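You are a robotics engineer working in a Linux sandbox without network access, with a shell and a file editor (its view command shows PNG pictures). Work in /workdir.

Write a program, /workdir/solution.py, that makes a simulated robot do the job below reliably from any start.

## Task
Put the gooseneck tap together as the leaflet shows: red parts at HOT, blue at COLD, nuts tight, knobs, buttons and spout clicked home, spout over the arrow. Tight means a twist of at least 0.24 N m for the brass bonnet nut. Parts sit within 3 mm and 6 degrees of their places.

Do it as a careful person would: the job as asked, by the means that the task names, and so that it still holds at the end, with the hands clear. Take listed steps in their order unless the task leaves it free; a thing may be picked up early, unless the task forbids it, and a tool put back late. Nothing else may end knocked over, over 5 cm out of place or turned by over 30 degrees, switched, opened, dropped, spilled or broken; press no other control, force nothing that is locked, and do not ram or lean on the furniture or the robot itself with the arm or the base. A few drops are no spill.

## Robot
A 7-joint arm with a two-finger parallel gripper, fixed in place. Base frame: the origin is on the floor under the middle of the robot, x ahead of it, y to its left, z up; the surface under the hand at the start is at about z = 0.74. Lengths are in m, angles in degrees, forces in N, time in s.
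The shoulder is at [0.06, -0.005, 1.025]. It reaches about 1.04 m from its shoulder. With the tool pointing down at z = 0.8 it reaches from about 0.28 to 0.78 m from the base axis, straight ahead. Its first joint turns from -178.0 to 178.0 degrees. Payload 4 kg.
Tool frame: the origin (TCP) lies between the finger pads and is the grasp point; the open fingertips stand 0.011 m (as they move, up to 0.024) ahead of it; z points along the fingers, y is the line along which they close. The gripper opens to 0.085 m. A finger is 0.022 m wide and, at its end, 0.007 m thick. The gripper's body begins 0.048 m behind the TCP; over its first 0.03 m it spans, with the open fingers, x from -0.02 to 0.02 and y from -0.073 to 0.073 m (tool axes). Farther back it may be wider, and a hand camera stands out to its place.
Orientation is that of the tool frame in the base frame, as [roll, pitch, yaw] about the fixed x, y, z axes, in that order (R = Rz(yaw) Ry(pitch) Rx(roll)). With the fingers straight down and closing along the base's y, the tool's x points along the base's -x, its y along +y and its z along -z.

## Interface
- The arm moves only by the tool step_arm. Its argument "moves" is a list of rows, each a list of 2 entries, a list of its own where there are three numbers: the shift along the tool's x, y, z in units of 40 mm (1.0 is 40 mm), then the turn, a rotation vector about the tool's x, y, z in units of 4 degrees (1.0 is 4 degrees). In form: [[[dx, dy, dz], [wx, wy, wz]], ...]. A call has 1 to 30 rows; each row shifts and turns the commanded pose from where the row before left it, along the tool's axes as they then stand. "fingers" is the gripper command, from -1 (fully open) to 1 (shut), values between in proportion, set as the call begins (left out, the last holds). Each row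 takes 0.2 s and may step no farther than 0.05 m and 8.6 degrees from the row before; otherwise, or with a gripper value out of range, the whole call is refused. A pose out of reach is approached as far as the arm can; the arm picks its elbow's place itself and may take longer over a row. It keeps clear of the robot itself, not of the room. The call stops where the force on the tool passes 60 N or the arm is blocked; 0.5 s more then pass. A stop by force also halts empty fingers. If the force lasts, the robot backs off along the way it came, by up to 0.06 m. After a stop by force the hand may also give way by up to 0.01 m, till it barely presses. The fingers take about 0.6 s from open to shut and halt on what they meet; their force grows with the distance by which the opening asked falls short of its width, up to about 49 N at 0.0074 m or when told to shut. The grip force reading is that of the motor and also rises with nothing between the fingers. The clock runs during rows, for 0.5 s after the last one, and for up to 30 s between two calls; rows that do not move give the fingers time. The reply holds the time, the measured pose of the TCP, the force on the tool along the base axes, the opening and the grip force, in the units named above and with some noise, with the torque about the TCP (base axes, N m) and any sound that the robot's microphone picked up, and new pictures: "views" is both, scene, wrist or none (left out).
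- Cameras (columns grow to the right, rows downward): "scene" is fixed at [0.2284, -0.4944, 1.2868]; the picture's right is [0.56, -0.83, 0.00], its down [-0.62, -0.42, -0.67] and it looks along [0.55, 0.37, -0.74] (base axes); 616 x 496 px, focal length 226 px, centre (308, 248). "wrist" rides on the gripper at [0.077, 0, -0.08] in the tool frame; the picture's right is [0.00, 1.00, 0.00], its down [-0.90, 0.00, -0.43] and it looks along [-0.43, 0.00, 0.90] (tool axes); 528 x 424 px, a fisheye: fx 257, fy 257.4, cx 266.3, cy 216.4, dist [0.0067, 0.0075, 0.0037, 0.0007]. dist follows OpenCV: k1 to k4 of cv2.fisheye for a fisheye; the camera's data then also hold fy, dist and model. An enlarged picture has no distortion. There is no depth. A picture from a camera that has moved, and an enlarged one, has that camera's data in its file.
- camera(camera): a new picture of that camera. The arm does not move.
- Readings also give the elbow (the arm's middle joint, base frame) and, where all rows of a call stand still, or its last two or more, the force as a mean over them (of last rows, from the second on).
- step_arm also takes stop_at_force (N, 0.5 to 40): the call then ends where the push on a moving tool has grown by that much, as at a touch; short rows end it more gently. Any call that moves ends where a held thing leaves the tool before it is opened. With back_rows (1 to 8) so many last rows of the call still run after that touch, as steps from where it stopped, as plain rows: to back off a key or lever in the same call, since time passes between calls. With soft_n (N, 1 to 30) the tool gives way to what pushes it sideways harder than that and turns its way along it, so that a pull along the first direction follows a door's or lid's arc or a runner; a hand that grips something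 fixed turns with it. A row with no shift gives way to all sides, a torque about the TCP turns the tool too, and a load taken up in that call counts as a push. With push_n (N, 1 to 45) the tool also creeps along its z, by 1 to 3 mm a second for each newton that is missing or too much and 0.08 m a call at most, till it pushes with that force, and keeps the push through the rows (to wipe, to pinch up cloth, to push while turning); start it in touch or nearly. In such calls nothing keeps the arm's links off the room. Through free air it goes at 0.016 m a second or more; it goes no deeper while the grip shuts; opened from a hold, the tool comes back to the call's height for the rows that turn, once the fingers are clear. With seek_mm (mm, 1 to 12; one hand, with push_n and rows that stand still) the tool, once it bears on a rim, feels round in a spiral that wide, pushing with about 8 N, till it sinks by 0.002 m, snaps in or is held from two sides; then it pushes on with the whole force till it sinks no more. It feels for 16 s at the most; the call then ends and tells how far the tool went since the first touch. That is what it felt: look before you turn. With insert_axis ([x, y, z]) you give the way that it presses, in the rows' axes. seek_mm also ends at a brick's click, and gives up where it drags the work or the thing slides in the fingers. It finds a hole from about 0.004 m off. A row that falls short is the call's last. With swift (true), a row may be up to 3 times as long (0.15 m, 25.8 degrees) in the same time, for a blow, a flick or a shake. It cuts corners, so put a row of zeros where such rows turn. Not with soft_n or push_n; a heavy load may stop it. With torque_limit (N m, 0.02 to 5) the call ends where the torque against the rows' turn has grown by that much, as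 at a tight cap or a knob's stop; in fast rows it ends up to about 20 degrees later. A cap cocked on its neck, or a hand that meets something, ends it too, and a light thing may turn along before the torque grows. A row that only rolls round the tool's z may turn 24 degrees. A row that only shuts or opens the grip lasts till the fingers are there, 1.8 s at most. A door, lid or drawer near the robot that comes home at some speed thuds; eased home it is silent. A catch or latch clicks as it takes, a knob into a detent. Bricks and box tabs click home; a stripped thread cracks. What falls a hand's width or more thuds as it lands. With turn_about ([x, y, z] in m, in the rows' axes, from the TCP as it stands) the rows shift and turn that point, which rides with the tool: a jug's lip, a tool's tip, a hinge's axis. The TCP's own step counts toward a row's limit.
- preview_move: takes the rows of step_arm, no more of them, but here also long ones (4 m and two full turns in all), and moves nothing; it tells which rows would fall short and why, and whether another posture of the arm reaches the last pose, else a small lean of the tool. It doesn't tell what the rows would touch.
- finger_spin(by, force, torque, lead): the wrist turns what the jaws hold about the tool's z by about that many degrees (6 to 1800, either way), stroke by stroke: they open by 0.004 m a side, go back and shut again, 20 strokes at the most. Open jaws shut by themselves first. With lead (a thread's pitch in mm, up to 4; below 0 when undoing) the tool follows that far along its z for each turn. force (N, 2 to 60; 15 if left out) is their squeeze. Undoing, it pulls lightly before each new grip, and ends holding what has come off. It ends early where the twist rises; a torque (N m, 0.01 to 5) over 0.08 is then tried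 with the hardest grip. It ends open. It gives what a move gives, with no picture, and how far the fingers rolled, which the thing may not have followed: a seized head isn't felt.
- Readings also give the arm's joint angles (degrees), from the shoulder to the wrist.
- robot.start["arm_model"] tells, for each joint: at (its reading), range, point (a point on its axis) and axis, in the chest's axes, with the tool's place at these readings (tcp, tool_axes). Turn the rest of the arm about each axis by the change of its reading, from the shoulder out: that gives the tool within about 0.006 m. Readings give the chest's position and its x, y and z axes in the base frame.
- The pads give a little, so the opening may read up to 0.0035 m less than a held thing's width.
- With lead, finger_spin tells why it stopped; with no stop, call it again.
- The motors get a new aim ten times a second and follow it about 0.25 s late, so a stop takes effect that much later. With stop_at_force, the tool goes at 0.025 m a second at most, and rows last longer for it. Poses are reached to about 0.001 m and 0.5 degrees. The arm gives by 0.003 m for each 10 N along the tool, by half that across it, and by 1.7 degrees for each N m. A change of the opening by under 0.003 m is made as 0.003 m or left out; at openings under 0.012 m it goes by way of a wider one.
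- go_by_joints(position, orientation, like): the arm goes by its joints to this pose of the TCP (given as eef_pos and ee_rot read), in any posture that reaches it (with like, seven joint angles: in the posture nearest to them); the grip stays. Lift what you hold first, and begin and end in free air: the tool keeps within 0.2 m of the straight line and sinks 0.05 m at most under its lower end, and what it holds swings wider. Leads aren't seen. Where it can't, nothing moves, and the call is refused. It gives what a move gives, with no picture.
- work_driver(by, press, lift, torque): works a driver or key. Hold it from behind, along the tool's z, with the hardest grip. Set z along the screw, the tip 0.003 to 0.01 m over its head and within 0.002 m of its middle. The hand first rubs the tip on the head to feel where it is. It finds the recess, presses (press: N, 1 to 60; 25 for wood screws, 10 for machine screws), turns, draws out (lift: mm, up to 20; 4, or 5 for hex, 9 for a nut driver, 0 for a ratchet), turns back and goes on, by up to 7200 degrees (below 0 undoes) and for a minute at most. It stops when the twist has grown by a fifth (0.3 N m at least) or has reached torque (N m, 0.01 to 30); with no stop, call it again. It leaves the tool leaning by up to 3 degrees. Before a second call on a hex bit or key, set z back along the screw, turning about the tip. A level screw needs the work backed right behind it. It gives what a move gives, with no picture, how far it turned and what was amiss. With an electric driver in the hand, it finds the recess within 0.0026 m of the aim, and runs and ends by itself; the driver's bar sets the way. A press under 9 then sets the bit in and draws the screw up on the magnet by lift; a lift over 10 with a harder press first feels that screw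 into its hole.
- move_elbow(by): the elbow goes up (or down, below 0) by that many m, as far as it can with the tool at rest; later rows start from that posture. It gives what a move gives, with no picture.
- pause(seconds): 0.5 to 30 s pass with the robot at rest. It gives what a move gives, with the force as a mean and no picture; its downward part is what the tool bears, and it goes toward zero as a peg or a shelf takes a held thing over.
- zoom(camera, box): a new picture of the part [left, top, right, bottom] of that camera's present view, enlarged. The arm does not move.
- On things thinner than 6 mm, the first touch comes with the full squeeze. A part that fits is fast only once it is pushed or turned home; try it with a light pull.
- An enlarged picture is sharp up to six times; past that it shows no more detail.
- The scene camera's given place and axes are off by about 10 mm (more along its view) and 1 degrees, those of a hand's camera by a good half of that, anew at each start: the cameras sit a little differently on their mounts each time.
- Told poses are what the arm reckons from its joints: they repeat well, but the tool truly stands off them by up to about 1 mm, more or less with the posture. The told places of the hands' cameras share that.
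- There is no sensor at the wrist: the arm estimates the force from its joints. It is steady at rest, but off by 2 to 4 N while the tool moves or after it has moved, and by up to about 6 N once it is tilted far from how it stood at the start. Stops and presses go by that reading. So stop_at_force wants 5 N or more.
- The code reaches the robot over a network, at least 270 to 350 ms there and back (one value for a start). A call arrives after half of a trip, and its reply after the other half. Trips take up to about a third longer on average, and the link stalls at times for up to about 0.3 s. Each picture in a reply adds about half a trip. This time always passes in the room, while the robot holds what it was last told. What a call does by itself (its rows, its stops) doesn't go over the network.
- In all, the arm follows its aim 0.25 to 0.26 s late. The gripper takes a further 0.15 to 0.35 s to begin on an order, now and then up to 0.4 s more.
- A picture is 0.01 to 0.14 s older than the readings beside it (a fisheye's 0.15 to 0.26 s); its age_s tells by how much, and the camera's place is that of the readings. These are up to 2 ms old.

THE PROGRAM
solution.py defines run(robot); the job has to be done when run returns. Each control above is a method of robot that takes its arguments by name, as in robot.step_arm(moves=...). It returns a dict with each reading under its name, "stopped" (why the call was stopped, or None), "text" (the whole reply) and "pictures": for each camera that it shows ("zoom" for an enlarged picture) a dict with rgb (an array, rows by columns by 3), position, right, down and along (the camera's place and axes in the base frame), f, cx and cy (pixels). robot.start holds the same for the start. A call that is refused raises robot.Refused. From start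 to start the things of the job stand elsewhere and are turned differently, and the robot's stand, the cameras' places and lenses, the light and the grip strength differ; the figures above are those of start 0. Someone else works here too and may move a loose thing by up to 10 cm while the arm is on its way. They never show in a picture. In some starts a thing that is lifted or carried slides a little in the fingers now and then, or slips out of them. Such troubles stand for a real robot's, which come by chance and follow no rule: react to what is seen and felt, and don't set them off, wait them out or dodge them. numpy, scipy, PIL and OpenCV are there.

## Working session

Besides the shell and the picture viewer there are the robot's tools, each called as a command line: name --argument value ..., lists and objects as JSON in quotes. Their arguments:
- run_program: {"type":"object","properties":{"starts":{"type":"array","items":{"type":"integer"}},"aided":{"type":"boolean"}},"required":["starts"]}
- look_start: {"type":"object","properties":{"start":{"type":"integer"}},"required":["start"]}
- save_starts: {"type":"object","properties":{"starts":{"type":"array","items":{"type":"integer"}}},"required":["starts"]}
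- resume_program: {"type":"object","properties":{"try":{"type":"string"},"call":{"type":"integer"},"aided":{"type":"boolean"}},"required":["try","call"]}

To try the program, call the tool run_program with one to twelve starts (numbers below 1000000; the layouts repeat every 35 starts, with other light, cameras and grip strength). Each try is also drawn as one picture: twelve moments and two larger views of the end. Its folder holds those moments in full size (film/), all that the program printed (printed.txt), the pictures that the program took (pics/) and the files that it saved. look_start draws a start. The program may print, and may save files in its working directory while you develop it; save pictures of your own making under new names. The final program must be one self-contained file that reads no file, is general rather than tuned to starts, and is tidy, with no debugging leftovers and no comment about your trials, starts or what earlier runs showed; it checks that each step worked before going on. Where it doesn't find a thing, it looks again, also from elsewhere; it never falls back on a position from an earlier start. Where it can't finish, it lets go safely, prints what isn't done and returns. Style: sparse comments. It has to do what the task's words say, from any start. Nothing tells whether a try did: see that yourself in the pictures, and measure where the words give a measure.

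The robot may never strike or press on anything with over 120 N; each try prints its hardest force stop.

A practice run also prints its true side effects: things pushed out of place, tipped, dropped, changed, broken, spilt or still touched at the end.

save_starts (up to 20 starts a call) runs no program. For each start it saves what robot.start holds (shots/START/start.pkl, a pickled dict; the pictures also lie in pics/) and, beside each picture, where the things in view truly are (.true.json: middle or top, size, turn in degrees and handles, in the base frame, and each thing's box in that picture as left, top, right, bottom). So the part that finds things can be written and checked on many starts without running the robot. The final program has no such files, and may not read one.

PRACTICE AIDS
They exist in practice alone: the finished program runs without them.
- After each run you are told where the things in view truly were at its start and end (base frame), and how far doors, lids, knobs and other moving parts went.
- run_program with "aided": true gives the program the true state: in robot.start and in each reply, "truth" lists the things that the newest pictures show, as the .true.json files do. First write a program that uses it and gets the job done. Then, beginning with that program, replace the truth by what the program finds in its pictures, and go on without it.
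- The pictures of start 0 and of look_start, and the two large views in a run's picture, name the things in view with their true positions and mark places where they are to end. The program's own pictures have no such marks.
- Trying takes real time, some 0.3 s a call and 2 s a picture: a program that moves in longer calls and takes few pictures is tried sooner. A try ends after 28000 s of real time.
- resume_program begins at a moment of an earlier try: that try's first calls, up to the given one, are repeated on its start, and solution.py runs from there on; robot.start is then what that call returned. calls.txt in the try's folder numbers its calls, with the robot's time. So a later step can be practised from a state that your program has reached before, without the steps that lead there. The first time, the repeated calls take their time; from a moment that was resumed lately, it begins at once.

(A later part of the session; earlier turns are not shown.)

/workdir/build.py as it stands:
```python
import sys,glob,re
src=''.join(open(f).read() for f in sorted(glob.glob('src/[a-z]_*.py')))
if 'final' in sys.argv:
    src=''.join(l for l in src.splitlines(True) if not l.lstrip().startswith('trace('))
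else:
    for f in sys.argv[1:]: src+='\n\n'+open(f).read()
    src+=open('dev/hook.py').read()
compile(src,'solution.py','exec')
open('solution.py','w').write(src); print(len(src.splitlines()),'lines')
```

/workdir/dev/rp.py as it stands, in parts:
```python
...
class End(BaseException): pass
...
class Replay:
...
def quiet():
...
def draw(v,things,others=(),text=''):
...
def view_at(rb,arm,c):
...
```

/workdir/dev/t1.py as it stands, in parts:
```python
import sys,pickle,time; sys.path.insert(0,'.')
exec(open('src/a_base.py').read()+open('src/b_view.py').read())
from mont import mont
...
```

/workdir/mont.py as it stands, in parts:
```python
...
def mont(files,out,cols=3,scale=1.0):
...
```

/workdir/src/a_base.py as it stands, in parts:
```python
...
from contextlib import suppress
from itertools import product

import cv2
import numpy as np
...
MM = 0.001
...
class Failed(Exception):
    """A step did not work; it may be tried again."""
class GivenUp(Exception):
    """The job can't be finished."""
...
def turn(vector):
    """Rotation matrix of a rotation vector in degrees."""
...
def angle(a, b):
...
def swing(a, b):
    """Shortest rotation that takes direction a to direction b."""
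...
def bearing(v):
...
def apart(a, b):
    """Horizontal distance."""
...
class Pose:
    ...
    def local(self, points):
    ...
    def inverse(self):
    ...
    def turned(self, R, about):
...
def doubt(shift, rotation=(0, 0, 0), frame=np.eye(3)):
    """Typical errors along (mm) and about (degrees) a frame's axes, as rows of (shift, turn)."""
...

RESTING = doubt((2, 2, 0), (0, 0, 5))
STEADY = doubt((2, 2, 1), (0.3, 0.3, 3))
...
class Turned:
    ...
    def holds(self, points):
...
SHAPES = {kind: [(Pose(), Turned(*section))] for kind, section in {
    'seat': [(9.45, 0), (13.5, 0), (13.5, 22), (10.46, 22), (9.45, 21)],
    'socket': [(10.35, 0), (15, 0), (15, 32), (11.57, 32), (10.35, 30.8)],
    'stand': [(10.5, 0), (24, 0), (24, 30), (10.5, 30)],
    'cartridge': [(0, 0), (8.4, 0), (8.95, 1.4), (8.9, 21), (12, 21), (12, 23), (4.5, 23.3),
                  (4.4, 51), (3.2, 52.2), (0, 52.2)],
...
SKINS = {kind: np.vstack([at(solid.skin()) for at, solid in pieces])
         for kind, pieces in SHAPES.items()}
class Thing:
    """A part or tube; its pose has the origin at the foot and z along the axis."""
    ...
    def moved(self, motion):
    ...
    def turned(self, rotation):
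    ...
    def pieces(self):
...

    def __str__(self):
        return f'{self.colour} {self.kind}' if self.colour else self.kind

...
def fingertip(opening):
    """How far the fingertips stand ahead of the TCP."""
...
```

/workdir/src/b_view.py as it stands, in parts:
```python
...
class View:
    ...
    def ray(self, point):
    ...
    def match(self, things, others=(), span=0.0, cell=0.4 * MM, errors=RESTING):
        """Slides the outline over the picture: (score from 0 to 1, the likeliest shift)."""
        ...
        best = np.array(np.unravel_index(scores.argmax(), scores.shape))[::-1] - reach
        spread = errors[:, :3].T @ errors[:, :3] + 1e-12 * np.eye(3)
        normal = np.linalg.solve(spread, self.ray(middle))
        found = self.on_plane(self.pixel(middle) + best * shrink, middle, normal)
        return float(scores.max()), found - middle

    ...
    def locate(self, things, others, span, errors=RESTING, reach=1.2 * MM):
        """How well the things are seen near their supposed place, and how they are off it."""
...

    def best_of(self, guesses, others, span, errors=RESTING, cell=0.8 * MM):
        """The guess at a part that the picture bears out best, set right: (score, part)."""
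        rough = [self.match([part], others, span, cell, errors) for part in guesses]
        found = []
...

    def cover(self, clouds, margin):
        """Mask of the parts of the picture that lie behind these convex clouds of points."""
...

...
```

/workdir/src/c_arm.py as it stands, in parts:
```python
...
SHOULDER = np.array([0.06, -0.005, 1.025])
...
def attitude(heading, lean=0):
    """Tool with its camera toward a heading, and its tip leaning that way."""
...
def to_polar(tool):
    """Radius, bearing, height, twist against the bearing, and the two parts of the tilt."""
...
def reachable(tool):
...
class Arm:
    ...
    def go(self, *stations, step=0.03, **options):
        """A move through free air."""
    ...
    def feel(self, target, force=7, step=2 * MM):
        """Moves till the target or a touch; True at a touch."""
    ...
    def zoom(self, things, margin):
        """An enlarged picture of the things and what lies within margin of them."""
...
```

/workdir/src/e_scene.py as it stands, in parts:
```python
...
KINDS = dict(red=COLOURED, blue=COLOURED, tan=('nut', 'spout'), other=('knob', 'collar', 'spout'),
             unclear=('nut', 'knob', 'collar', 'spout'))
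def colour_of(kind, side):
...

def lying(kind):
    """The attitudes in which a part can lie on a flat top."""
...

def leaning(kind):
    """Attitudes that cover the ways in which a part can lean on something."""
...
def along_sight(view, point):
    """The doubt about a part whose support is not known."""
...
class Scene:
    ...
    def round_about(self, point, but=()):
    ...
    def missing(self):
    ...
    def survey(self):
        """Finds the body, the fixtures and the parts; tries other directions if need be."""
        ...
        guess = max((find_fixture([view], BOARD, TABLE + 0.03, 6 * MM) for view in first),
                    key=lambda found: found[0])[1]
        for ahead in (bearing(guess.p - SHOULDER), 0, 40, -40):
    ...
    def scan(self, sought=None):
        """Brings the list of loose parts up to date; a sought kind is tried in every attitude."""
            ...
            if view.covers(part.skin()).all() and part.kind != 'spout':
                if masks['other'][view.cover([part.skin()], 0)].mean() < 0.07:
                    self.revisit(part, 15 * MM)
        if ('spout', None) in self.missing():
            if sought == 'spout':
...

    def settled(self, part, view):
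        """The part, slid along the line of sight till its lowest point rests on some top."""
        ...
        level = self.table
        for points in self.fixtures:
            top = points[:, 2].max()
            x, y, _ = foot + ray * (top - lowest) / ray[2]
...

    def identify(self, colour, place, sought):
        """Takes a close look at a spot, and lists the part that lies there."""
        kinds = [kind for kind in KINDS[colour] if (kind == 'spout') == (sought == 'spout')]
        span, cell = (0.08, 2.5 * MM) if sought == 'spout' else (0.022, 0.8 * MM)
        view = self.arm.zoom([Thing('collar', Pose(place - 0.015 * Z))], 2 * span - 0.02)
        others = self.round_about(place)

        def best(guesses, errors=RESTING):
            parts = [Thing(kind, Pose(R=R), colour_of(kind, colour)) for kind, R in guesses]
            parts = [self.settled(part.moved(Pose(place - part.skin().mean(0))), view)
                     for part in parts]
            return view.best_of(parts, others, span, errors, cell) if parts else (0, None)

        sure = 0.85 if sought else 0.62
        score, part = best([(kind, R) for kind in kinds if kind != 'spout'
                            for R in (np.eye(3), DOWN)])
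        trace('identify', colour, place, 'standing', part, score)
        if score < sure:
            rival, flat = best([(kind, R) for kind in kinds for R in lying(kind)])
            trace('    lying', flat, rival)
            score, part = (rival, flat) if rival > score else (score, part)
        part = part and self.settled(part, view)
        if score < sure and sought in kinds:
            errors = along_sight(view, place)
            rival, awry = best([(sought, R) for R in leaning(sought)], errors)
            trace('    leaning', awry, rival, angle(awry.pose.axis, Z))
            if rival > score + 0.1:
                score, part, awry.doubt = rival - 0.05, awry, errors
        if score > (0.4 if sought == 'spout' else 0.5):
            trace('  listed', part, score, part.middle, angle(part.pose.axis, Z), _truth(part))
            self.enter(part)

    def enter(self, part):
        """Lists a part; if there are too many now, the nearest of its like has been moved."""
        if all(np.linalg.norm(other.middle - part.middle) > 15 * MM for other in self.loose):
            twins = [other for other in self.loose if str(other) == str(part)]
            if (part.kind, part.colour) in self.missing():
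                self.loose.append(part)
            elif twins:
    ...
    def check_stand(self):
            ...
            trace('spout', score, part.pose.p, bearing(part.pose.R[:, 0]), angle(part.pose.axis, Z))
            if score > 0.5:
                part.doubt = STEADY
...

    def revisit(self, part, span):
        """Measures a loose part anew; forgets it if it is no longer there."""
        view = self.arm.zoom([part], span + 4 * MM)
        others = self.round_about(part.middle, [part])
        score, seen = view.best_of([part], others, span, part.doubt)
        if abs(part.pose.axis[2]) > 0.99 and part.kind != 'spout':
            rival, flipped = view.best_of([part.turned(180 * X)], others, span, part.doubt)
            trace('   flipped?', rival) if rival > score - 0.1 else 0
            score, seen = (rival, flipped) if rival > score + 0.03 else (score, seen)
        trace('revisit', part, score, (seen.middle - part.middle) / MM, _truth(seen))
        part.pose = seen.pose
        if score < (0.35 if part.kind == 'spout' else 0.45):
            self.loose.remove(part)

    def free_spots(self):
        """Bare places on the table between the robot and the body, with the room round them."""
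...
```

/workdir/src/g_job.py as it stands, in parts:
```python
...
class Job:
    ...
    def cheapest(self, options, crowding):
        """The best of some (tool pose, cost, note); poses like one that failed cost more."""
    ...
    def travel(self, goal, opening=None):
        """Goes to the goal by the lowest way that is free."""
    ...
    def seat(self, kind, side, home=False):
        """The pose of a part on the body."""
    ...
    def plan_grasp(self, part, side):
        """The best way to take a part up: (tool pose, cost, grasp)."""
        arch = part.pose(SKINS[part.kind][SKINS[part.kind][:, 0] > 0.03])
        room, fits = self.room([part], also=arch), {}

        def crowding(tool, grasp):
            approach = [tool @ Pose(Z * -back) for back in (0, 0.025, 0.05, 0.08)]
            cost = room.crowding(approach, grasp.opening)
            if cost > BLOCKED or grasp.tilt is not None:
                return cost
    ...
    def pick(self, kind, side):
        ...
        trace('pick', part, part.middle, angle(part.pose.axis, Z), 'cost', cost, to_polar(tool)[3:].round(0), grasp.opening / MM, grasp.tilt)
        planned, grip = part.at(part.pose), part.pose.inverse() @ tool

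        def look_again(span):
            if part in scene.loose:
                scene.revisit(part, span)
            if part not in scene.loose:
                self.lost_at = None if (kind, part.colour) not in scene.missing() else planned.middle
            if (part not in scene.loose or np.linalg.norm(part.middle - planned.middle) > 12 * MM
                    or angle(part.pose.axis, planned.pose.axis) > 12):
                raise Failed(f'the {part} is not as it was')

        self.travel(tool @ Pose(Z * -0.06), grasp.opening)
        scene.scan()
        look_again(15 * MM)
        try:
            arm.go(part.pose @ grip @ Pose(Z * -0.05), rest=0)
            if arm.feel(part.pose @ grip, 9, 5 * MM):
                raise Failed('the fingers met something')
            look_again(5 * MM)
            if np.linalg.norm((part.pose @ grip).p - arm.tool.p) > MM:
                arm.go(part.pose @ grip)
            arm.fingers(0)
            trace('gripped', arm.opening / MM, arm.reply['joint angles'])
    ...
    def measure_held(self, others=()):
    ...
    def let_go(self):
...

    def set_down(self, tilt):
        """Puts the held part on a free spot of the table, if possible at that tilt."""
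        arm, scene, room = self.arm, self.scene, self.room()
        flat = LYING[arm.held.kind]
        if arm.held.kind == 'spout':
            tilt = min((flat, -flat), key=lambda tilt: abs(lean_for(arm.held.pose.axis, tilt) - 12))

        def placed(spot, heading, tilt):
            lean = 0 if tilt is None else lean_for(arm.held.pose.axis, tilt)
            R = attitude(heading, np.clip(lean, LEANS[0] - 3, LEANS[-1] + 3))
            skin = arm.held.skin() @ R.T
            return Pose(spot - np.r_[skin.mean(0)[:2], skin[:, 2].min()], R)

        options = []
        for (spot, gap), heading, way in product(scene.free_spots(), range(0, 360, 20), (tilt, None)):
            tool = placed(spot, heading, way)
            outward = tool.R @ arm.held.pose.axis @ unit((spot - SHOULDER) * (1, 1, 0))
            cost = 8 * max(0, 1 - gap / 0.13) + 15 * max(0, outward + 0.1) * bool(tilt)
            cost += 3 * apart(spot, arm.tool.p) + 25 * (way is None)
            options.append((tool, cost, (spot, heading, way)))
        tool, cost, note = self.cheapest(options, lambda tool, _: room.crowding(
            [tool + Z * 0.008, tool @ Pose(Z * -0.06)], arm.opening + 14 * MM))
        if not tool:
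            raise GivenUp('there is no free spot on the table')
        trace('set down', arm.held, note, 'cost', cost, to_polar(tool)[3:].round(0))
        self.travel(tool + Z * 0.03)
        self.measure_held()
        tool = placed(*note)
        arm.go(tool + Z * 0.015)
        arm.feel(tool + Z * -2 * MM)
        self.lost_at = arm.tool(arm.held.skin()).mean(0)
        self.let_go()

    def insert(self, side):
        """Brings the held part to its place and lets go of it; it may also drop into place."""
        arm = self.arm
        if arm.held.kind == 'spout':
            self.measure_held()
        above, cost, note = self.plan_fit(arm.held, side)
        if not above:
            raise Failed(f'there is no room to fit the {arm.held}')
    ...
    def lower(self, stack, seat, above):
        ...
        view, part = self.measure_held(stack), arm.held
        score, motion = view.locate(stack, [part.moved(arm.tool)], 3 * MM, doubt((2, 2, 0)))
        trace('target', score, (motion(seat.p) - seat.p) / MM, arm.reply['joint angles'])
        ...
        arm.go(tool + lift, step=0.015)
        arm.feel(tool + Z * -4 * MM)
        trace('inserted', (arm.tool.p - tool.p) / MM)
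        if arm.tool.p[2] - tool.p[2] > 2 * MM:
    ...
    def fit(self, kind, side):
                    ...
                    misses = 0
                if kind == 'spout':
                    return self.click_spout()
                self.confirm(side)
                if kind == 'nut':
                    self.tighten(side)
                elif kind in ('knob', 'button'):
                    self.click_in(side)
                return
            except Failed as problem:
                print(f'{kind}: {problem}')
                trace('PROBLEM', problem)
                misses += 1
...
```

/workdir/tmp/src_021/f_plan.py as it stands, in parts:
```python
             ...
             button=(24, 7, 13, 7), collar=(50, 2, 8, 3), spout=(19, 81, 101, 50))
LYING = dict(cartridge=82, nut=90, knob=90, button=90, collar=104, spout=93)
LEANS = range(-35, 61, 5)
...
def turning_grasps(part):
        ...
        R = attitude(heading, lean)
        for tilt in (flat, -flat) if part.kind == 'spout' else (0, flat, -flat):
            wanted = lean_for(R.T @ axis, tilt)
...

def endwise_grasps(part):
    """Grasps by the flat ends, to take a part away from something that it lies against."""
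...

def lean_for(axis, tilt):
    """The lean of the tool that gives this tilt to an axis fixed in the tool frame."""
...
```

View /workdir/tmp/m.png

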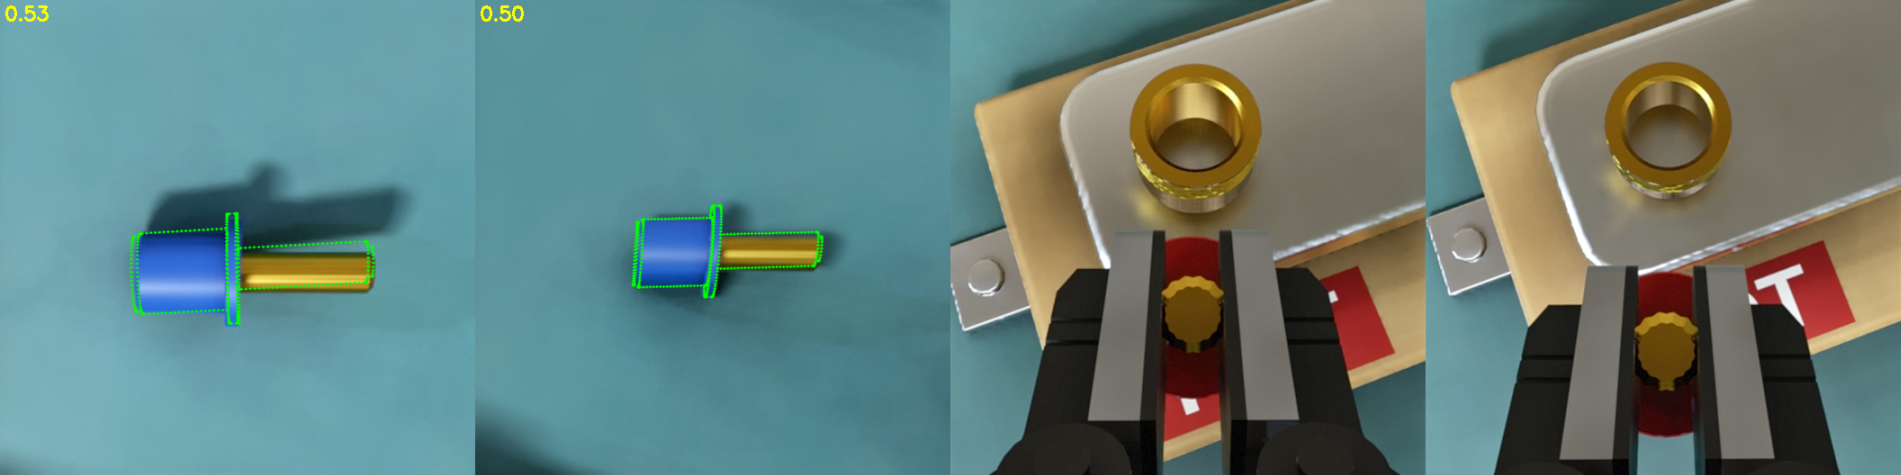

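```bash
cd /workdir && python3 - <<'E'
def sub(f,a,b):
    s=open(f).read(); assert s.count(a)==1,(f,a,s.count(a)); open(f,'w').write(s.replace(a,b))
def cut(f,a,b,new):
    s=open(f).read(); i=s.index(a); j=s.index(b,i); open(f,'w').write(s[:i]+new+s[j:])
A,B,C,E_,F,G=['src/'+x for x in 'a_base.py b_view.py c_arm.py e_scene.py f_plan.py g_job.py'.split()]
sub(A,"RESTING = doubt((2, 2, 0), (0, 0, 5))","RESTING = doubt((2, 2, 0.3), (0, 0, 5))")
sub(B,"        spread = errors[:, :3].T @ errors[:, :3] + 1e-12 * np.eye(3)\n        normal = np.linalg.solve(spread, self.ray(middle))\n",
      "        normal = np.linalg.solve(errors[:, :3].T @ errors[:, :3], self.ray(middle))\n")
cut(B,"        rough = [self.match([part], others, span, cell, errors) for part in guesses]","    def cover(",'''        def refined(part):
            score, motion = self.locate([part], others, 1.5 * MM, errors, 2 * cell)
            return score, part.moved(motion)

        rough = [self.match([part], others, span, cell, errors) for part in guesses]
        likely = np.argsort([-score for score, _ in rough])[:4 + len(guesses) // 20]
        best = max((refined(guesses[i].moved(Pose(rough[i][1]))) for i in likely), key=itemgetter(0))
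        return max(best, refined(best[1]), key=itemgetter(0))

''')
sub(A,"from itertools import product\n","from itertools import product\nfrom operator import itemgetter\n")
sub(E_,"key=lambda found: found[0])[1]","key=itemgetter(0))[1]")
cut(E_,"    if kind == 'spout':\n        downs, step","def leaning",'''    if kind == 'spout':
        downs = [np.array([0.0, side, 0.06]) for side in (-1, 1)]
    else:
        corners = SHAPES[kind][0][1].corners
        hull = ConvexHull(np.vstack([corners, corners * (-1, 1)]))
        lengths = np.linalg.norm(np.diff(hull.points[hull.simplices], axis=1)[:, 0], axis=1)
        downs = [np.array([r, 0, h]) for r, h, _ in hull.equations[lengths > 5 * MM] if r > 0.8]
    return [turn(yaw * Z) @ swing(down, -Z) for down in downs for yaw in range(0, 360, 6)]


''')
sub(E_,"        if score > (0.4 if sought == 'spout' else 0.5):","        if score > 0.5:")
cut(E_,"    def revisit(self, part, span):","    def free_spots",'''    def revisit(self, part, span):
        """Measures a loose part anew; False if it is not seen there."""
        view = self.arm.zoom([part], span + 4 * MM)
        others = self.round_about(part.middle, [part])
        score, seen = view.best_of([part], others, span, part.doubt)
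        if abs(part.pose.axis[2]) > 0.99 and part.kind != 'spout':
            rival, flipped = view.best_of([part.turned(180 * X)], others, span, part.doubt)
            trace('   flipped?', rival) if rival > score - 0.1 else 0
            score, seen = (rival, flipped) if rival > score + 0.03 else (score, seen)
        trace('revisit', part, score, (seen.middle - part.middle) / MM, _truth(seen))
        if score > 0.45:
            part.pose = seen.pose
        return score > 0.45

''')
sub(E_,"""                if masks['other'][view.cover([part.skin()], 0)].mean() < 0.07:
                    self.revisit(part, 15 * MM)
""","""                bare = masks['other'][view.cover([part.skin()], 0)].mean() < 0.07
                if bare and not self.revisit(part, 15 * MM):
                    self.loose.remove(part)
""")
# grasps
sub(F,"LYING = dict(cartridge=82, nut=90, knob=90, button=90, collar=104, spout=93)","LYING = dict(cartridge=82, nut=90, knob=90, button=90, collar=104)")
sub(F,"for tilt in (flat, -flat) if part.kind == 'spout' else (0, flat, -flat):","for tilt in (0, flat, -flat):")
cut(F,"def endwise_grasps","def lean_for",'''def over_floor(point, R, width, floor):
    """The tool with its fingertips just past a point, but no lower than a floor."""
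    tool = Pose(point - R[:, 2] * (fingertip(width) - 8 * MM), R)
    tips = tool([(x, 0, fingertip(width)) for x in (-0.011, 0.011)])
    return tool + Z * max(0, floor - tips[:, 2].min())


def endwise_grasps(part):
    """Grasps by the flat ends, to take a part away from something that it lies against."""
    axis, floor = part.pose.axis, part.skin()[:, 2].min() + 2 * MM
    for side, lean in product((-90, 90), range(-30, 31, 10)) if abs(axis[2]) < 0.5 else ():
        R = attitude(bearing(axis) + side, lean)
        yield over_floor(part.middle, R, part.height, floor), 32, part.height, 90


def tube_grasps(spout):
    """Grasps anywhere along a fallen spout, to lay it down in the open."""
    centre, width = spout.skin().mean(0), width_of(spout)
    riser = [spout.pose @ Pose(Z * height) for height in (0.055, 0.07, 0.085, 0.1)]
    for at in riser + [at for at, _ in spout.pieces()[2:]] if not spout.upright else ():
        point = at(Z * 7 * MM)
        for side, lean in product((0, 180), range(-30, 31, 15)) if abs(at.axis[2]) < 0.7 else ():
            tool = over_floor(point, attitude(bearing(at.axis) + side, lean), width, point[2] - 7 * MM)
            yield tool, 16 + 60 * apart(point, centre) + abs(lean) / 15, width, 90


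def grasps(part):
    kinds = [tube_grasps] if part.kind == 'spout' else [turning_grasps, endwise_grasps]
    for kind in fitting_grasps, *kinds:
        for tool, cost, width, tilt in kind(part):
            yield tool, cost, Grasp(width, width + SLACK, tilt)
            yield tool, cost + 3, Grasp(width, width + SLACK / 2, tilt)


''')
cut(G,"        arch = part.pose(SKINS","            if cost > BLOCKED or grasp.tilt",'''        arch = part.pose(SKINS[part.kind][SKINS[part.kind][:, 0] > 0.03])
        rooms, fits = (self.room([part]), self.room([part], also=arch)), {}

        def crowding(tool, grasp):
            approach = [tool @ Pose(Z * -back) for back in (0, 0.025, 0.05, 0.08)]
            cost = rooms[grasp.tilt is None].crowding(approach, grasp.opening)
''')
cut(G,"        planned, grip = part.at","            if np.linalg.norm((part.pose @ grip).p",'''        planned, grip = part.at(part.pose), part.pose.inverse() @ tool

        def check_unmoved():
            if (np.linalg.norm(part.middle - planned.middle) > 12 * MM
                    or angle(part.pose.axis, planned.pose.axis) > 12):
                raise Failed(f'the {part} is not as it was')

        self.travel(tool @ Pose(Z * -0.06), grasp.opening)
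        scene.scan()
        if part in scene.loose and not scene.revisit(part, 15 * MM):
            scene.loose.remove(part)
        if part not in scene.loose:
            self.lost_at = part.middle if (kind, part.colour) in scene.missing() else None
            raise Failed(f'the {part} is no longer there')
        check_unmoved()
        try:
            arm.go(part.pose @ grip @ Pose(Z * -0.05), rest=0)
            if arm.feel(part.pose @ grip, 9, 5 * MM):
                raise Failed('the fingers met something')
            scene.revisit(part, 5 * MM)
            check_unmoved()
''')
cut(G,"    def set_down(self, tilt):","    def insert(self, side):",'''    def set_down(self, tilt):
        """Puts the held part on a free spot, at that tilt, so that it is easy to take up again."""
        arm, scene, room = self.arm, self.scene, self.room()
        empty, opening = Room(room.points, scene.table), arm.opening + 14 * MM

        def best_lean():
            if arm.held.kind == 'spout':
                return min(LEANS, key=lambda lean: np.ptp(arm.held.skin() @ attitude(0, lean)[2]))
            return np.clip(lean_for(arm.held.pose.axis, tilt), LEANS[0] - 3, LEANS[-1] + 3)

        def placed(spot, heading, lean):
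            R = attitude(heading, lean)
            skin = arm.held.skin() @ R.T
            return Pose(spot - np.r_[skin.mean(0)[:2], skin[:, 2].min()], R)

        def retake(tool):
            part = arm.held.moved(tool)
            if abs(part.pose.axis[2]) > 0.8:
                return Pose(part.top, attitude(bearing(part.top - SHOULDER)))
            return Pose(tool.p + Z * 5 * MM, attitude(bearing(-part.pose.axis), 48))

        options, leans = [], ((best_lean(), 0), (0, 25))
        for (spot, gap), heading, (lean, cost) in product(scene.free_spots(), range(0, 360, 20), leans):
            tool = placed(spot, heading, lean)
            options.append((tool, cost + 8 * max(0, 1 - gap / 0.13) + 3 * apart(spot, arm.tool.p)
                            + (strain(retake(tool)) / 2 if reachable(retake(tool)) else 15),
                            (spot, heading, cost)))
        tool, cost, note = self.cheapest(options, lambda tool, _: (
            room.crowding([tool + Z * 0.008, tool @ Pose(Z * -0.06)], opening)
            + min(empty.crowding([retake(tool) @ Pose(Z * -0.02)], opening), 15)))
        if not tool:
            raise GivenUp('there is no free spot on the table')
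        trace('set down', arm.held, note, 'cost', cost, to_polar(tool)[3:].round(0), to_polar(retake(tool))[3:].round(0))
        self.travel(tool + Z * 0.03)
        self.measure_held()
        self.spurned.append(tool)
        spot, heading, makeshift = note
        tool = placed(spot, heading, 0 if makeshift else best_lean())
        arm.go(tool + Z * 0.015)
        arm.feel(tool + Z * -2 * MM)
        self.lost_at = arm.tool(arm.held.skin()).mean(0)
        self.let_go()

''')
sub(G,"3 * MM, doubt((2, 2, 0)))","3 * MM)")
sub(G,"        arm.feel(tool + Z * -4 * MM)\n        trace('inserted'","        arm.feel(tool + Z * -10 * MM)\n        trace('inserted'")
E
cat > dev/v6.py <<'E'
exec(open('dev/rp.py').read())
_t=trace; quiet()
rb=Replay('022_start9'); job=Job(rb)
rb.log=[l for l in rb.log]
try: job.scene.survey()
except End as e: print(e)
arm=job.arm; sc=job.scene; trace=_t
for side in ('red','blue'):
    sc.stacks[side]+= [Thing(k,job.seat(k,side,True),colour_of(k,side)) for k in ('cartridge','nut','knob','button')]
sc.stacks[None].append(Thing('collar',job.seat('collar',None)))
for c,col,place,kind in ((60,'blue',[0.739,0.076,0.755],'cartridge'),(63,'blue',[0.737,0.078,0.755],'cartridge'),(383,'tan',[0.664,0.053,0.755],'spout'),(384,'other',[0.575,-0.027,0.755],'spout'),(389,'other',[0.575,-0.027,0.755],'spout')):
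    sc.loose=[]; v=view_at(rb,arm,c); _TRUTH['now']=rb.log[c-1][2]['truth']; arm.zoom=lambda *a:v
    t=time.time(); sc.identify(col,np.array(place),kind); print('   t',time.time()-t)
    if sc.loose and kind=='spout':
        t=time.time(); part=sc.loose[0]; tool,cost,g=job.plan_grasp(part,None); print('GRASP',tool and (part.pose.local(tool.p),to_polar(tool)[3:]),cost,g,time.time()-t)
E
python3 dev/v6.py
```

```text
[0] identify blue [0.739 0.076 0.755] standing blue button 0.402
[0]     lying blue cartridge 0.581
[0]     leaning blue cartridge 0.574 81.0
[0]   listed blue cartridge 0.581 [0.7393 0.07   0.7527] 81.2 | err [-1.  0. -0.] tilt 81/81
   t 2.974409580230713
[0] identify blue [0.737 0.078 0.755] standing blue button 0.367
[0]     lying blue cartridge 0.57
[0]     leaning blue cartridge 0.48 90.8
[0]   listed blue cartridge 0.57 [0.7401 0.0718 0.7527] 81.2 | err [ 0.  2. -0.] tilt 81/81
   t 2.9114179611206055
[0] identify tan [0.664 0.053 0.755] standing None 0
[0]     lying spout 0.288
[0]     leaning spout 0.363 122.8
   t 16.895806550979614
[0] identify other [ 0.575 -0.027  0.755] standing None 0
[0]     lying spout 0.438
[0]     leaning spout 0.431 108.4
   t 15.681904077529907
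[0] identify other [ 0.575 -0.027  0.755] standing None 0
[0]     lying spout 0.416
[0]     leaning spout 0.519 98.3
   t 15.983522415161133
```

```bash
cd /workdir && python3 - <<'E'
def cut(f,a,b,new):
    s=open(f).read(); i=s.index(a); j=s.index(b,i); open(f,'w').write(s[:i]+new+s[j:])
cut('src/e_scene.py',"    def identify(self, colour, place, sought):","    def enter(self, part):",'''    def identify(self, colour, place, sought):
        """Takes a close look at a spot, and lists the part that lies there."""
        kinds = [kind for kind in KINDS[colour] if (kind == 'spout') == (sought == 'spout')]
        span, cell = (0.08, 2.5 * MM) if sought == 'spout' else (0.022, 0.8 * MM)
        view = self.arm.zoom([Thing('collar', Pose(place - 0.015 * Z))], 2 * span - 0.02)
        others, found = self.round_about(place), [(0, None)]

        def best(kind, attitudes, errors=RESTING):
            parts = [Thing(kind, Pose(R=R), colour_of(kind, colour)) for R in attitudes]
            parts = [self.settled(part.moved(Pose(place - part.skin().mean(0))), view)
                     for part in parts]
            return view.best_of(parts, others, span, errors, cell)

        def doubtful():
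            return max(score for score, _ in found) < (0.85 if sought else 0.62)

        for attitudes in standing, lying:
            for kind in filter(attitudes, kinds) if doubtful() else ():
                score, part = best(kind, attitudes(kind))
                trace('identify', colour, place, attitudes.__name__, part, score)
                surplus = (kind, part.colour) not in self.missing()
                found.append((score - 0.1 * surplus, self.settled(part, view)))
        if doubtful() and sought in kinds:
            errors = along_sight(view, place)
            score, part = best(sought, leaning(sought), errors)
            trace('    leaning', part, score, angle(part.pose.axis, Z))
            for step in 8, 4:
                nearby = [part.turned(rotation) for rotation in product((-step, 0, step), repeat=3)]
                score, part = view.best_of(nearby, others, span / 4, errors, cell)
                trace('    leaning', part, score, angle(part.pose.axis, Z))
            part.doubt = errors
            found.append((score - 0.07, part))
        score, part = max(found, key=itemgetter(0))
        if score > 0.48:
            trace('  listed', part, score, part.middle, angle(part.pose.axis, Z), _truth(part))
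            self.enter(part)

''')
s=open('src/e_scene.py').read()
s=s.replace('''def lying(kind):''','''def standing(kind):
    return [] if kind == 'spout' else [np.eye(3), DOWN]


def lying(kind):''')
open('src/e_scene.py','w').write(s)
E
python3 dev/v6.py
```

```text
[0] identify blue [0.739 0.076 0.755] standing blue cartridge 0.314
[0] identify blue [0.739 0.076 0.755] standing blue button 0.402
[0] identify blue [0.739 0.076 0.755] lying blue cartridge 0.581
[0] identify blue [0.739 0.076 0.755] lying blue button 0.478
[0]     leaning blue cartridge 0.574 81.0
[0]     leaning blue cartridge 0.588 80.8
[0]     leaning blue cartridge 0.588 81.0
[0]   listed blue cartridge 0.518 [0.739  0.0698 0.7511] 81.0 | err [-1. -0. -2.] tilt 81/81
   t 3.4038543701171875
[0] identify blue [0.737 0.078 0.755] standing blue cartridge 0.245
[0] identify blue [0.737 0.078 0.755] standing blue button 0.367
[0] identify blue [0.737 0.078 0.755] lying blue cartridge 0.57
[0] identify blue [0.737 0.078 0.755] lying blue button 0.496
[0]     leaning blue cartridge 0.48 90.8
[0]     leaning blue cartridge 0.569 80.4
[0]     leaning blue cartridge 0.579 80.4
[0]   listed blue cartridge 0.509 [0.7411 0.0717 0.7507] 80.4 | err [ 1.  2. -2.] tilt 80/81
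   t 3.546818256378174
[0] identify tan [0.664 0.053 0.755] lying spout 0.288
[0]     leaning spout 0.363 122.8
[0]     leaning spout 0.471 129.4
[0]     leaning spout 0.568 134.0
[0]   listed spout 0.498 [0.6249 0.1185 0.7557] 134.0 | err [ 17.  42. -10.] tilt 134/101 yaw -56
   t 18.549824476242065
GRASP None 50 None 2.5685157775878906
[0] identify other [ 0.575 -0.027  0.755] lying spout 0.438
[0]     leaning spout 0.431 108.4
[0]     leaning spout 0.485 110.7
[0]     leaning spout 0.454 104.7
   t 17.37253737449646
[0] identify other [ 0.575 -0.027  0.755] lying spout 0.416
[0]     leaning spout 0.519 98.3
[0]     leaning spout 0.611 100.6
[0]     leaning spout 0.611 100.5
[0]   listed spout 0.541 [0.6473 0.0295 0.772 ] 100.5 | err [ -3.   1. -12.] tilt 101/101 yaw -135
   t 16.924177885055542
GRASP (array([ 0.0019, -0.017 ,  0.1365]), array([50.8698,  0.    ,  0.    ])) 21.466260819890433 Grasp(width=0.019, opening=0.039, tilt=90) 0.597651481628418
```

```bash
cd /workdir && cat > dev/v7.py <<'E'
exec(open('dev/rp.py').read())
_t=trace; quiet()
rb=Replay('022_start9'); job=Job(rb)
try: job.scene.survey()
except End as e: print(e)
arm=job.arm; sc=job.scene
for side in ('red','blue'):
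    sc.stacks[side]+= [Thing(k,job.seat(k,side,True),colour_of(k,side)) for k in ('cartridge','nut','knob','button')]
sc.stacks[None].append(Thing('collar',job.seat('collar',None)))
ims=[]
last=[]
def trace(*a):
    if a[0]=='    leaning': last[:]=a[1:3]
for c,col,place,kind in ((383,'tan',[0.664,0.053,0.755],'spout'),(384,'other',[0.575,-0.027,0.755],'spout'),(389,'other',[0.575,-0.027,0.755],'spout'),(393,'tan',[0.664,0.053,0.755],'spout')):
    sc.loose=[]; v=view_at(rb,arm,c); _TRUTH['now']=rb.log[c-1][2]['truth']; arm.zoom=lambda *a:v
    t=time.time(); sc.identify(col,np.array(place),kind); print(last[1],_truth(last[0]),time.time()-t)
    ims.append(draw(v,[last[0]],sc.round_about(np.array(place)),f'{last[1]:.2f}'))
mont(ims,'tmp/m.png',4,0.9)
E
python3 dev/v7.py
```

```text
0.5678947567939758 | err [ 17.  42. -10.] tilt 134/101 yaw -56 16.150254011154175
0.45378631353378296 | err [ 4. 46. 40.] tilt 105/101 yaw 21 16.33465886116028
0.611352801322937 | err [ -3.   1. -12.] tilt 101/101 yaw -135 16.60283613204956
0.3407171964645386 | err [ -7. -14.  17.] tilt 112/101 yaw 97 16.869794607162476
```

View /workdir/tmp/m.png

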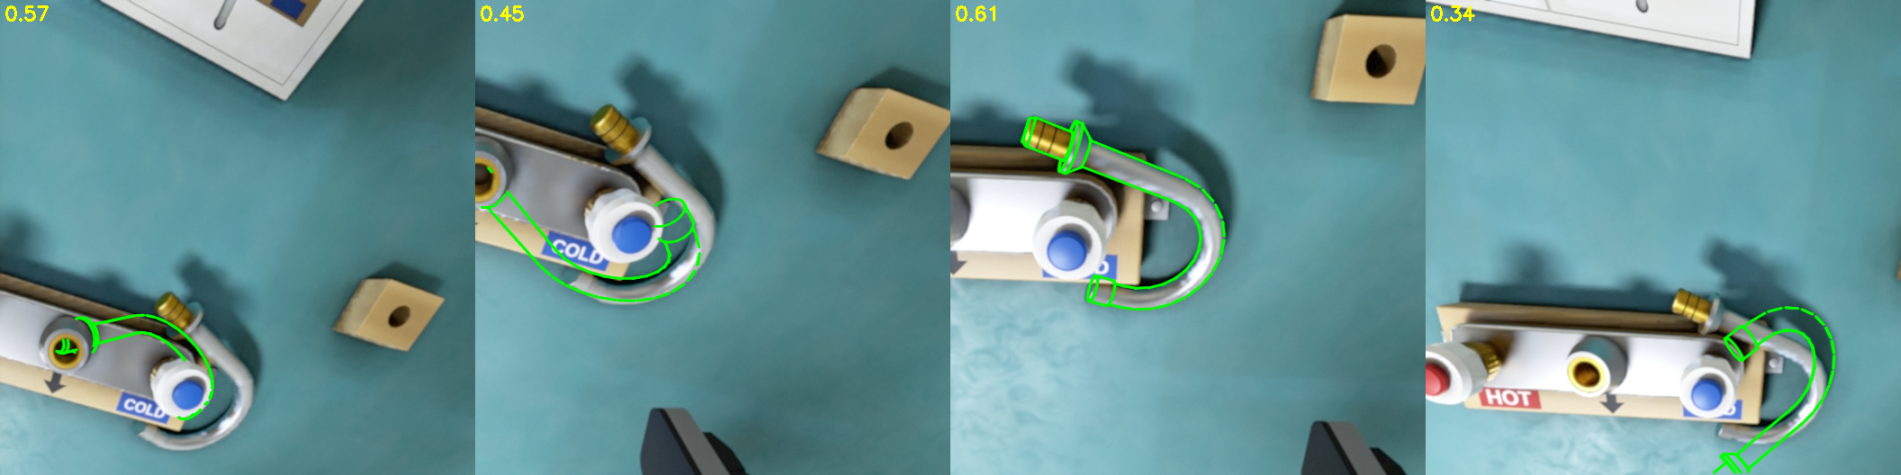

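```bash
cd /workdir && python3 - <<'E'
def sub(f,a,b):
    s=open(f).read(); assert s.count(a)==1,(f,a,s.count(a)); open(f,'w').write(s.replace(a,b))
def cut(f,a,b,new):
    s=open(f).read(); i=s.index(a); j=s.index(b,i); open(f,'w').write(s[:i]+new+s[j:])
E_='src/e_scene.py'
cut(E_,"        def best(kind, attitudes, errors=RESTING):","        def doubtful",'''        def best(kind, attitudes, errors=RESTING):
            rough = []
            for R in attitudes:
                part = Thing(kind, Pose(R=R), colour_of(kind, colour))
                part = part.moved(Pose(place - part.skin().mean(0)))
                part = self.settled(part, view, () if kind == 'spout' else self.fixtures)
                score, shift = view.match([part], (), span, cell)
                rough.append((score, part.moved(Pose(shift))))
            rough.sort(key=itemgetter(0), reverse=True)
            likely = [self.settled(part, view, self.fixtures) for _, part in rough[:100]]
            likely.sort(key=lambda part: part.cuts(others))
            return view.best_of(likely[:6 + len(rough) // 20], others, span / 6, errors, cell, 1)

''')
sub(E_,"def settled(self, part, view):","def settled(self, part, view, supports):")
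sub(E_,"        for points in self.fixtures:\n            top","        for points in supports:\n            top")
sub(E_,"self.settled(part, view)))","self.settled(part, view, self.fixtures)))")
sub(E_,"        score, part = max(found, key=itemgetter(0))\n        if score > 0.48:","        score, part = max(found, key=itemgetter(0))\n        if score > 0.48 and not part.cuts(others):")
sub('src/a_base.py',"    def __str__(self):",'''    def cuts(self, others):
        """Whether it would have to pass through any of them."""
        skin = self.skin()
        return any(solid.holds(at.local(skin)).mean() > 0.03
                   for thing in others for at, solid in thing.pieces())

    def __str__(self):''')
sub('src/b_view.py',"errors=RESTING, cell=0.8 * MM):\n        \"\"\"The guess","errors=RESTING, cell=0.8 * MM, share=0.05):\n        \"\"\"The guess")
sub('src/b_view.py',"[:4 + len(guesses) // 20]","[:4 + int(share * len(guesses))]")
E
python3 dev/v7.py; python3 dev/v6.py | head -16
```

```text
0.688042163848877 | err [-1. -1. -6.] tilt 102/101 yaw -137 17.66452407836914
0.702119767665863 | err [-0. -0. -5.] tilt 101/101 yaw -137 17.025346517562866
0.6087104082107544 | err [ -3.   1. -12.] tilt 101/101 yaw -135 16.376046180725098
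0.42444002628326416 | err [34. -2.  1.] tilt 47/101 yaw -137 15.09459114074707
[0] identify blue [0.739 0.076 0.755] standing blue cartridge 0.313
[0] identify blue [0.739 0.076 0.755] standing blue button 0.402
[0] identify blue [0.739 0.076 0.755] lying blue cartridge 0.581
[0] identify blue [0.739 0.076 0.755] lying blue button 0.478
[0]     leaning blue cartridge 0.574 80.9
[0]     leaning blue cartridge 0.584 79.0
[0]     leaning blue cartridge 0.587 79.0
[0]   listed blue cartridge 0.517 [0.7381 0.0692 0.7465] 79.0 | err [-2. -1. -7.] tilt 79/81
   t 3.4575881958007812
[0] identify blue [0.737 0.078 0.755] standing blue cartridge 0.245
[0] identify blue [0.737 0.078 0.755] standing blue button 0.365
[0] identify blue [0.737 0.078 0.755] lying blue cartridge 0.573
[0] identify blue [0.737 0.078 0.755] lying blue button 0.49
[0]     leaning blue cartridge 0.483 91.1
[0]     leaning blue cartridge 0.574 80.4
[0]     leaning blue cartridge 0.58 80.4
```

```bash
cd /workdir && python3 - <<'E'
def sub(f,a,b):
    s=open(f).read(); assert s.count(a)==1,(f,a,s.count(a)); open(f,'w').write(s.replace(a,b))
sub('src/e_scene.py',"            part.doubt = errors\n","            part = self.settled(part, view, self.fixtures)\n            part.doubt = errors\n")
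E
python3 dev/v6.py | grep -E "listed|GRASP"; cat > dev/v8.py <<'E'
exec(open('dev/rp.py').read())
_t=trace; quiet()
for d in ('022_start11','022_start19'):
    rb=Replay(d); job=Job(rb); quiet()
    job.scene.survey()
    arm=job.arm; sc=job.scene; trace=_t
    def stop(*a,**k): raise End()
    job.travel=stop
    for kind,lean,tilt in (('nut',55,-90),('button',55,-90),('knob',-30,90),('cartridge',0,-82)):
        part=Thing(kind,Pose(R=DOWN if kind!='cartridge' else turn(82*Y))); tool=Pose(part.middle,attitude(0,lean))
        arm.held=part.moved(tool.inverse()); arm.opening=width_of(part)
        t=time.time()
        try: job.set_down(tilt)
        except End: print('  t',time.time()-t)
E
python3 dev/v8.py
```

```text
[0]   listed blue cartridge 0.517 [0.7393 0.0705 0.7534] 79.0 | err [-1.  1.  0.] tilt 79/81
[0]   listed blue cartridge 0.51 [0.74   0.072  0.7527] 80.4 | err [ 0.  2. -0.] tilt 80/81
[0]   listed spout 0.618 [0.6498 0.0288 0.7858] 101.5 | err [-0.  2.  0.] tilt 102/101 yaw -137
GRASP (array([ 0.0085, -0.0169,  0.1486]), array([34.854,  0.   ,  0.   ])) 19.987379166158874 Grasp(width=0.019, opening=0.039, tilt=90) 0.3332221508026123
[0]   listed spout 0.632 [0.6501 0.0292 0.7856] 101.4 | err [-0.  2. -0.] tilt 101/101 yaw -137
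GRASP (array([ 0.0085, -0.0169,  0.1486]), array([34.9493,  0.    ,  0.    ])) 20.018935726824065 Grasp(width=0.019, opening=0.039, tilt=90) 0.3186359405517578
[0]   listed spout 0.539 [0.649  0.0291 0.7817] 100.6 | err [-1.  0. -2.] tilt 101/101 yaw -135
GRASP (array([ 0.0019, -0.017 ,  0.1365]), array([50.8793,  0.    ,  0.    ])) 19.998656915951067 Grasp(width=0.019, opening=0.039, tilt=90) 0.3600311279296875
[0] set down nut [[ 0.4542 -0.2893  0.7395] 300 0] cost 6.3 [-24.   0.  35.] [-24.   0. -48.]
  t 1.8029930591583252
[0] set down button [[ 0.4542 -0.2893  0.7395] 300 0] cost 6.7 [-24.   0.  35.] [-24.   0. -48.]
  t 1.8143692016601562
[0] set down knob [[0.3504 0.0311 0.7395] 300 0] cost 8.9 [-67.   0. -60.] [113.  -0. -48.]
  t 1.9581620693206787
[0] set down cartridge [[0.3506 0.0711 0.7395] 320 0] cost 6.6 [-54.   0. -63.] [0. 0. 0.]
  t 1.9230823516845703
[0] set down nut [[0.2821 0.3534 0.7391] 20 0] cost 5.8 [-38.   0.  35.] [-38.   0. -48.]
  t 1.851212978363037
[0] set down button [[0.2821 0.3534 0.7391] 20 0] cost 6.3 [-38.   0.  35.] [-38.   0. -48.]
  t 1.838897466659546
[0] set down knob [[0.2821 0.3534 0.7391] 0 0] cost 8.6 [-58.   0. -60.] [122.  -0. -48.]
  t 1.983381986618042
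[0] set down cartridge [[0.2821 0.3534 0.7391] 20 0] cost 6.2 [-38.   0. -63.] [0. 0. 0.]
  t 1.9686782360076904
```

```bash
cd /workdir && python3 - <<'E'
def sub(f,a,b):
    s=open(f).read(); assert s.count(a)==1,(f,a,s.count(a)); open(f,'w').write(s.replace(a,b))
G='src/g_job.py'
sub(G,"""            return Pose(tool.p + Z * 5 * MM, attitude(bearing(-part.pose.axis), 48))
""","""            return Pose(tool.p, attitude(bearing(-part.pose.axis), 50)) @ Pose(Z * -0.04)
""")
sub(G,"min(empty.crowding([retake(tool) @ Pose(Z * -0.02)], opening), 15)","min(empty.crowding([retake(tool)], opening), 15)")
E
python3 dev/v8.py | grep set; python3 build.py dev/x_drop.py
```

```text
[0] set down nut [[ 0.4542 -0.2893  0.7395] 300 0] cost 6.4 [-24.   0.  35.] [-26.   0. -50.]
[0] set down button [[ 0.4542 -0.2893  0.7395] 300 0] cost 6.7 [-24.   0.  35.] [-26.   0. -50.]
[0] set down knob [[0.3504 0.0311 0.7395] 300 0] cost 9.0 [-67.   0. -60.] [118.  -0. -50.]
[0] set down cartridge [[0.3506 0.0711 0.7395] 320 0] cost 6.6 [-54.   0. -63.] [0. 0. 0.]
[0] set down nut [[0.2821 0.3534 0.7391] 20 0] cost 5.9 [-38.   0.  35.] [-41.   0. -50.]
[0] set down button [[0.2821 0.3534 0.7391] 20 0] cost 6.3 [-38.   0.  35.] [-41.   0. -50.]
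[0] set down knob [[0.2821 0.3534 0.7391] 0 0] cost 8.7 [-58.   0. -60.] [125.  -0. -50.]
[0] set down cartridge [[0.2821 0.3534 0.7391] 20 0] cost 6.2 [-38.   0. -63.] [0. 0. 0.]
1821 lines
```

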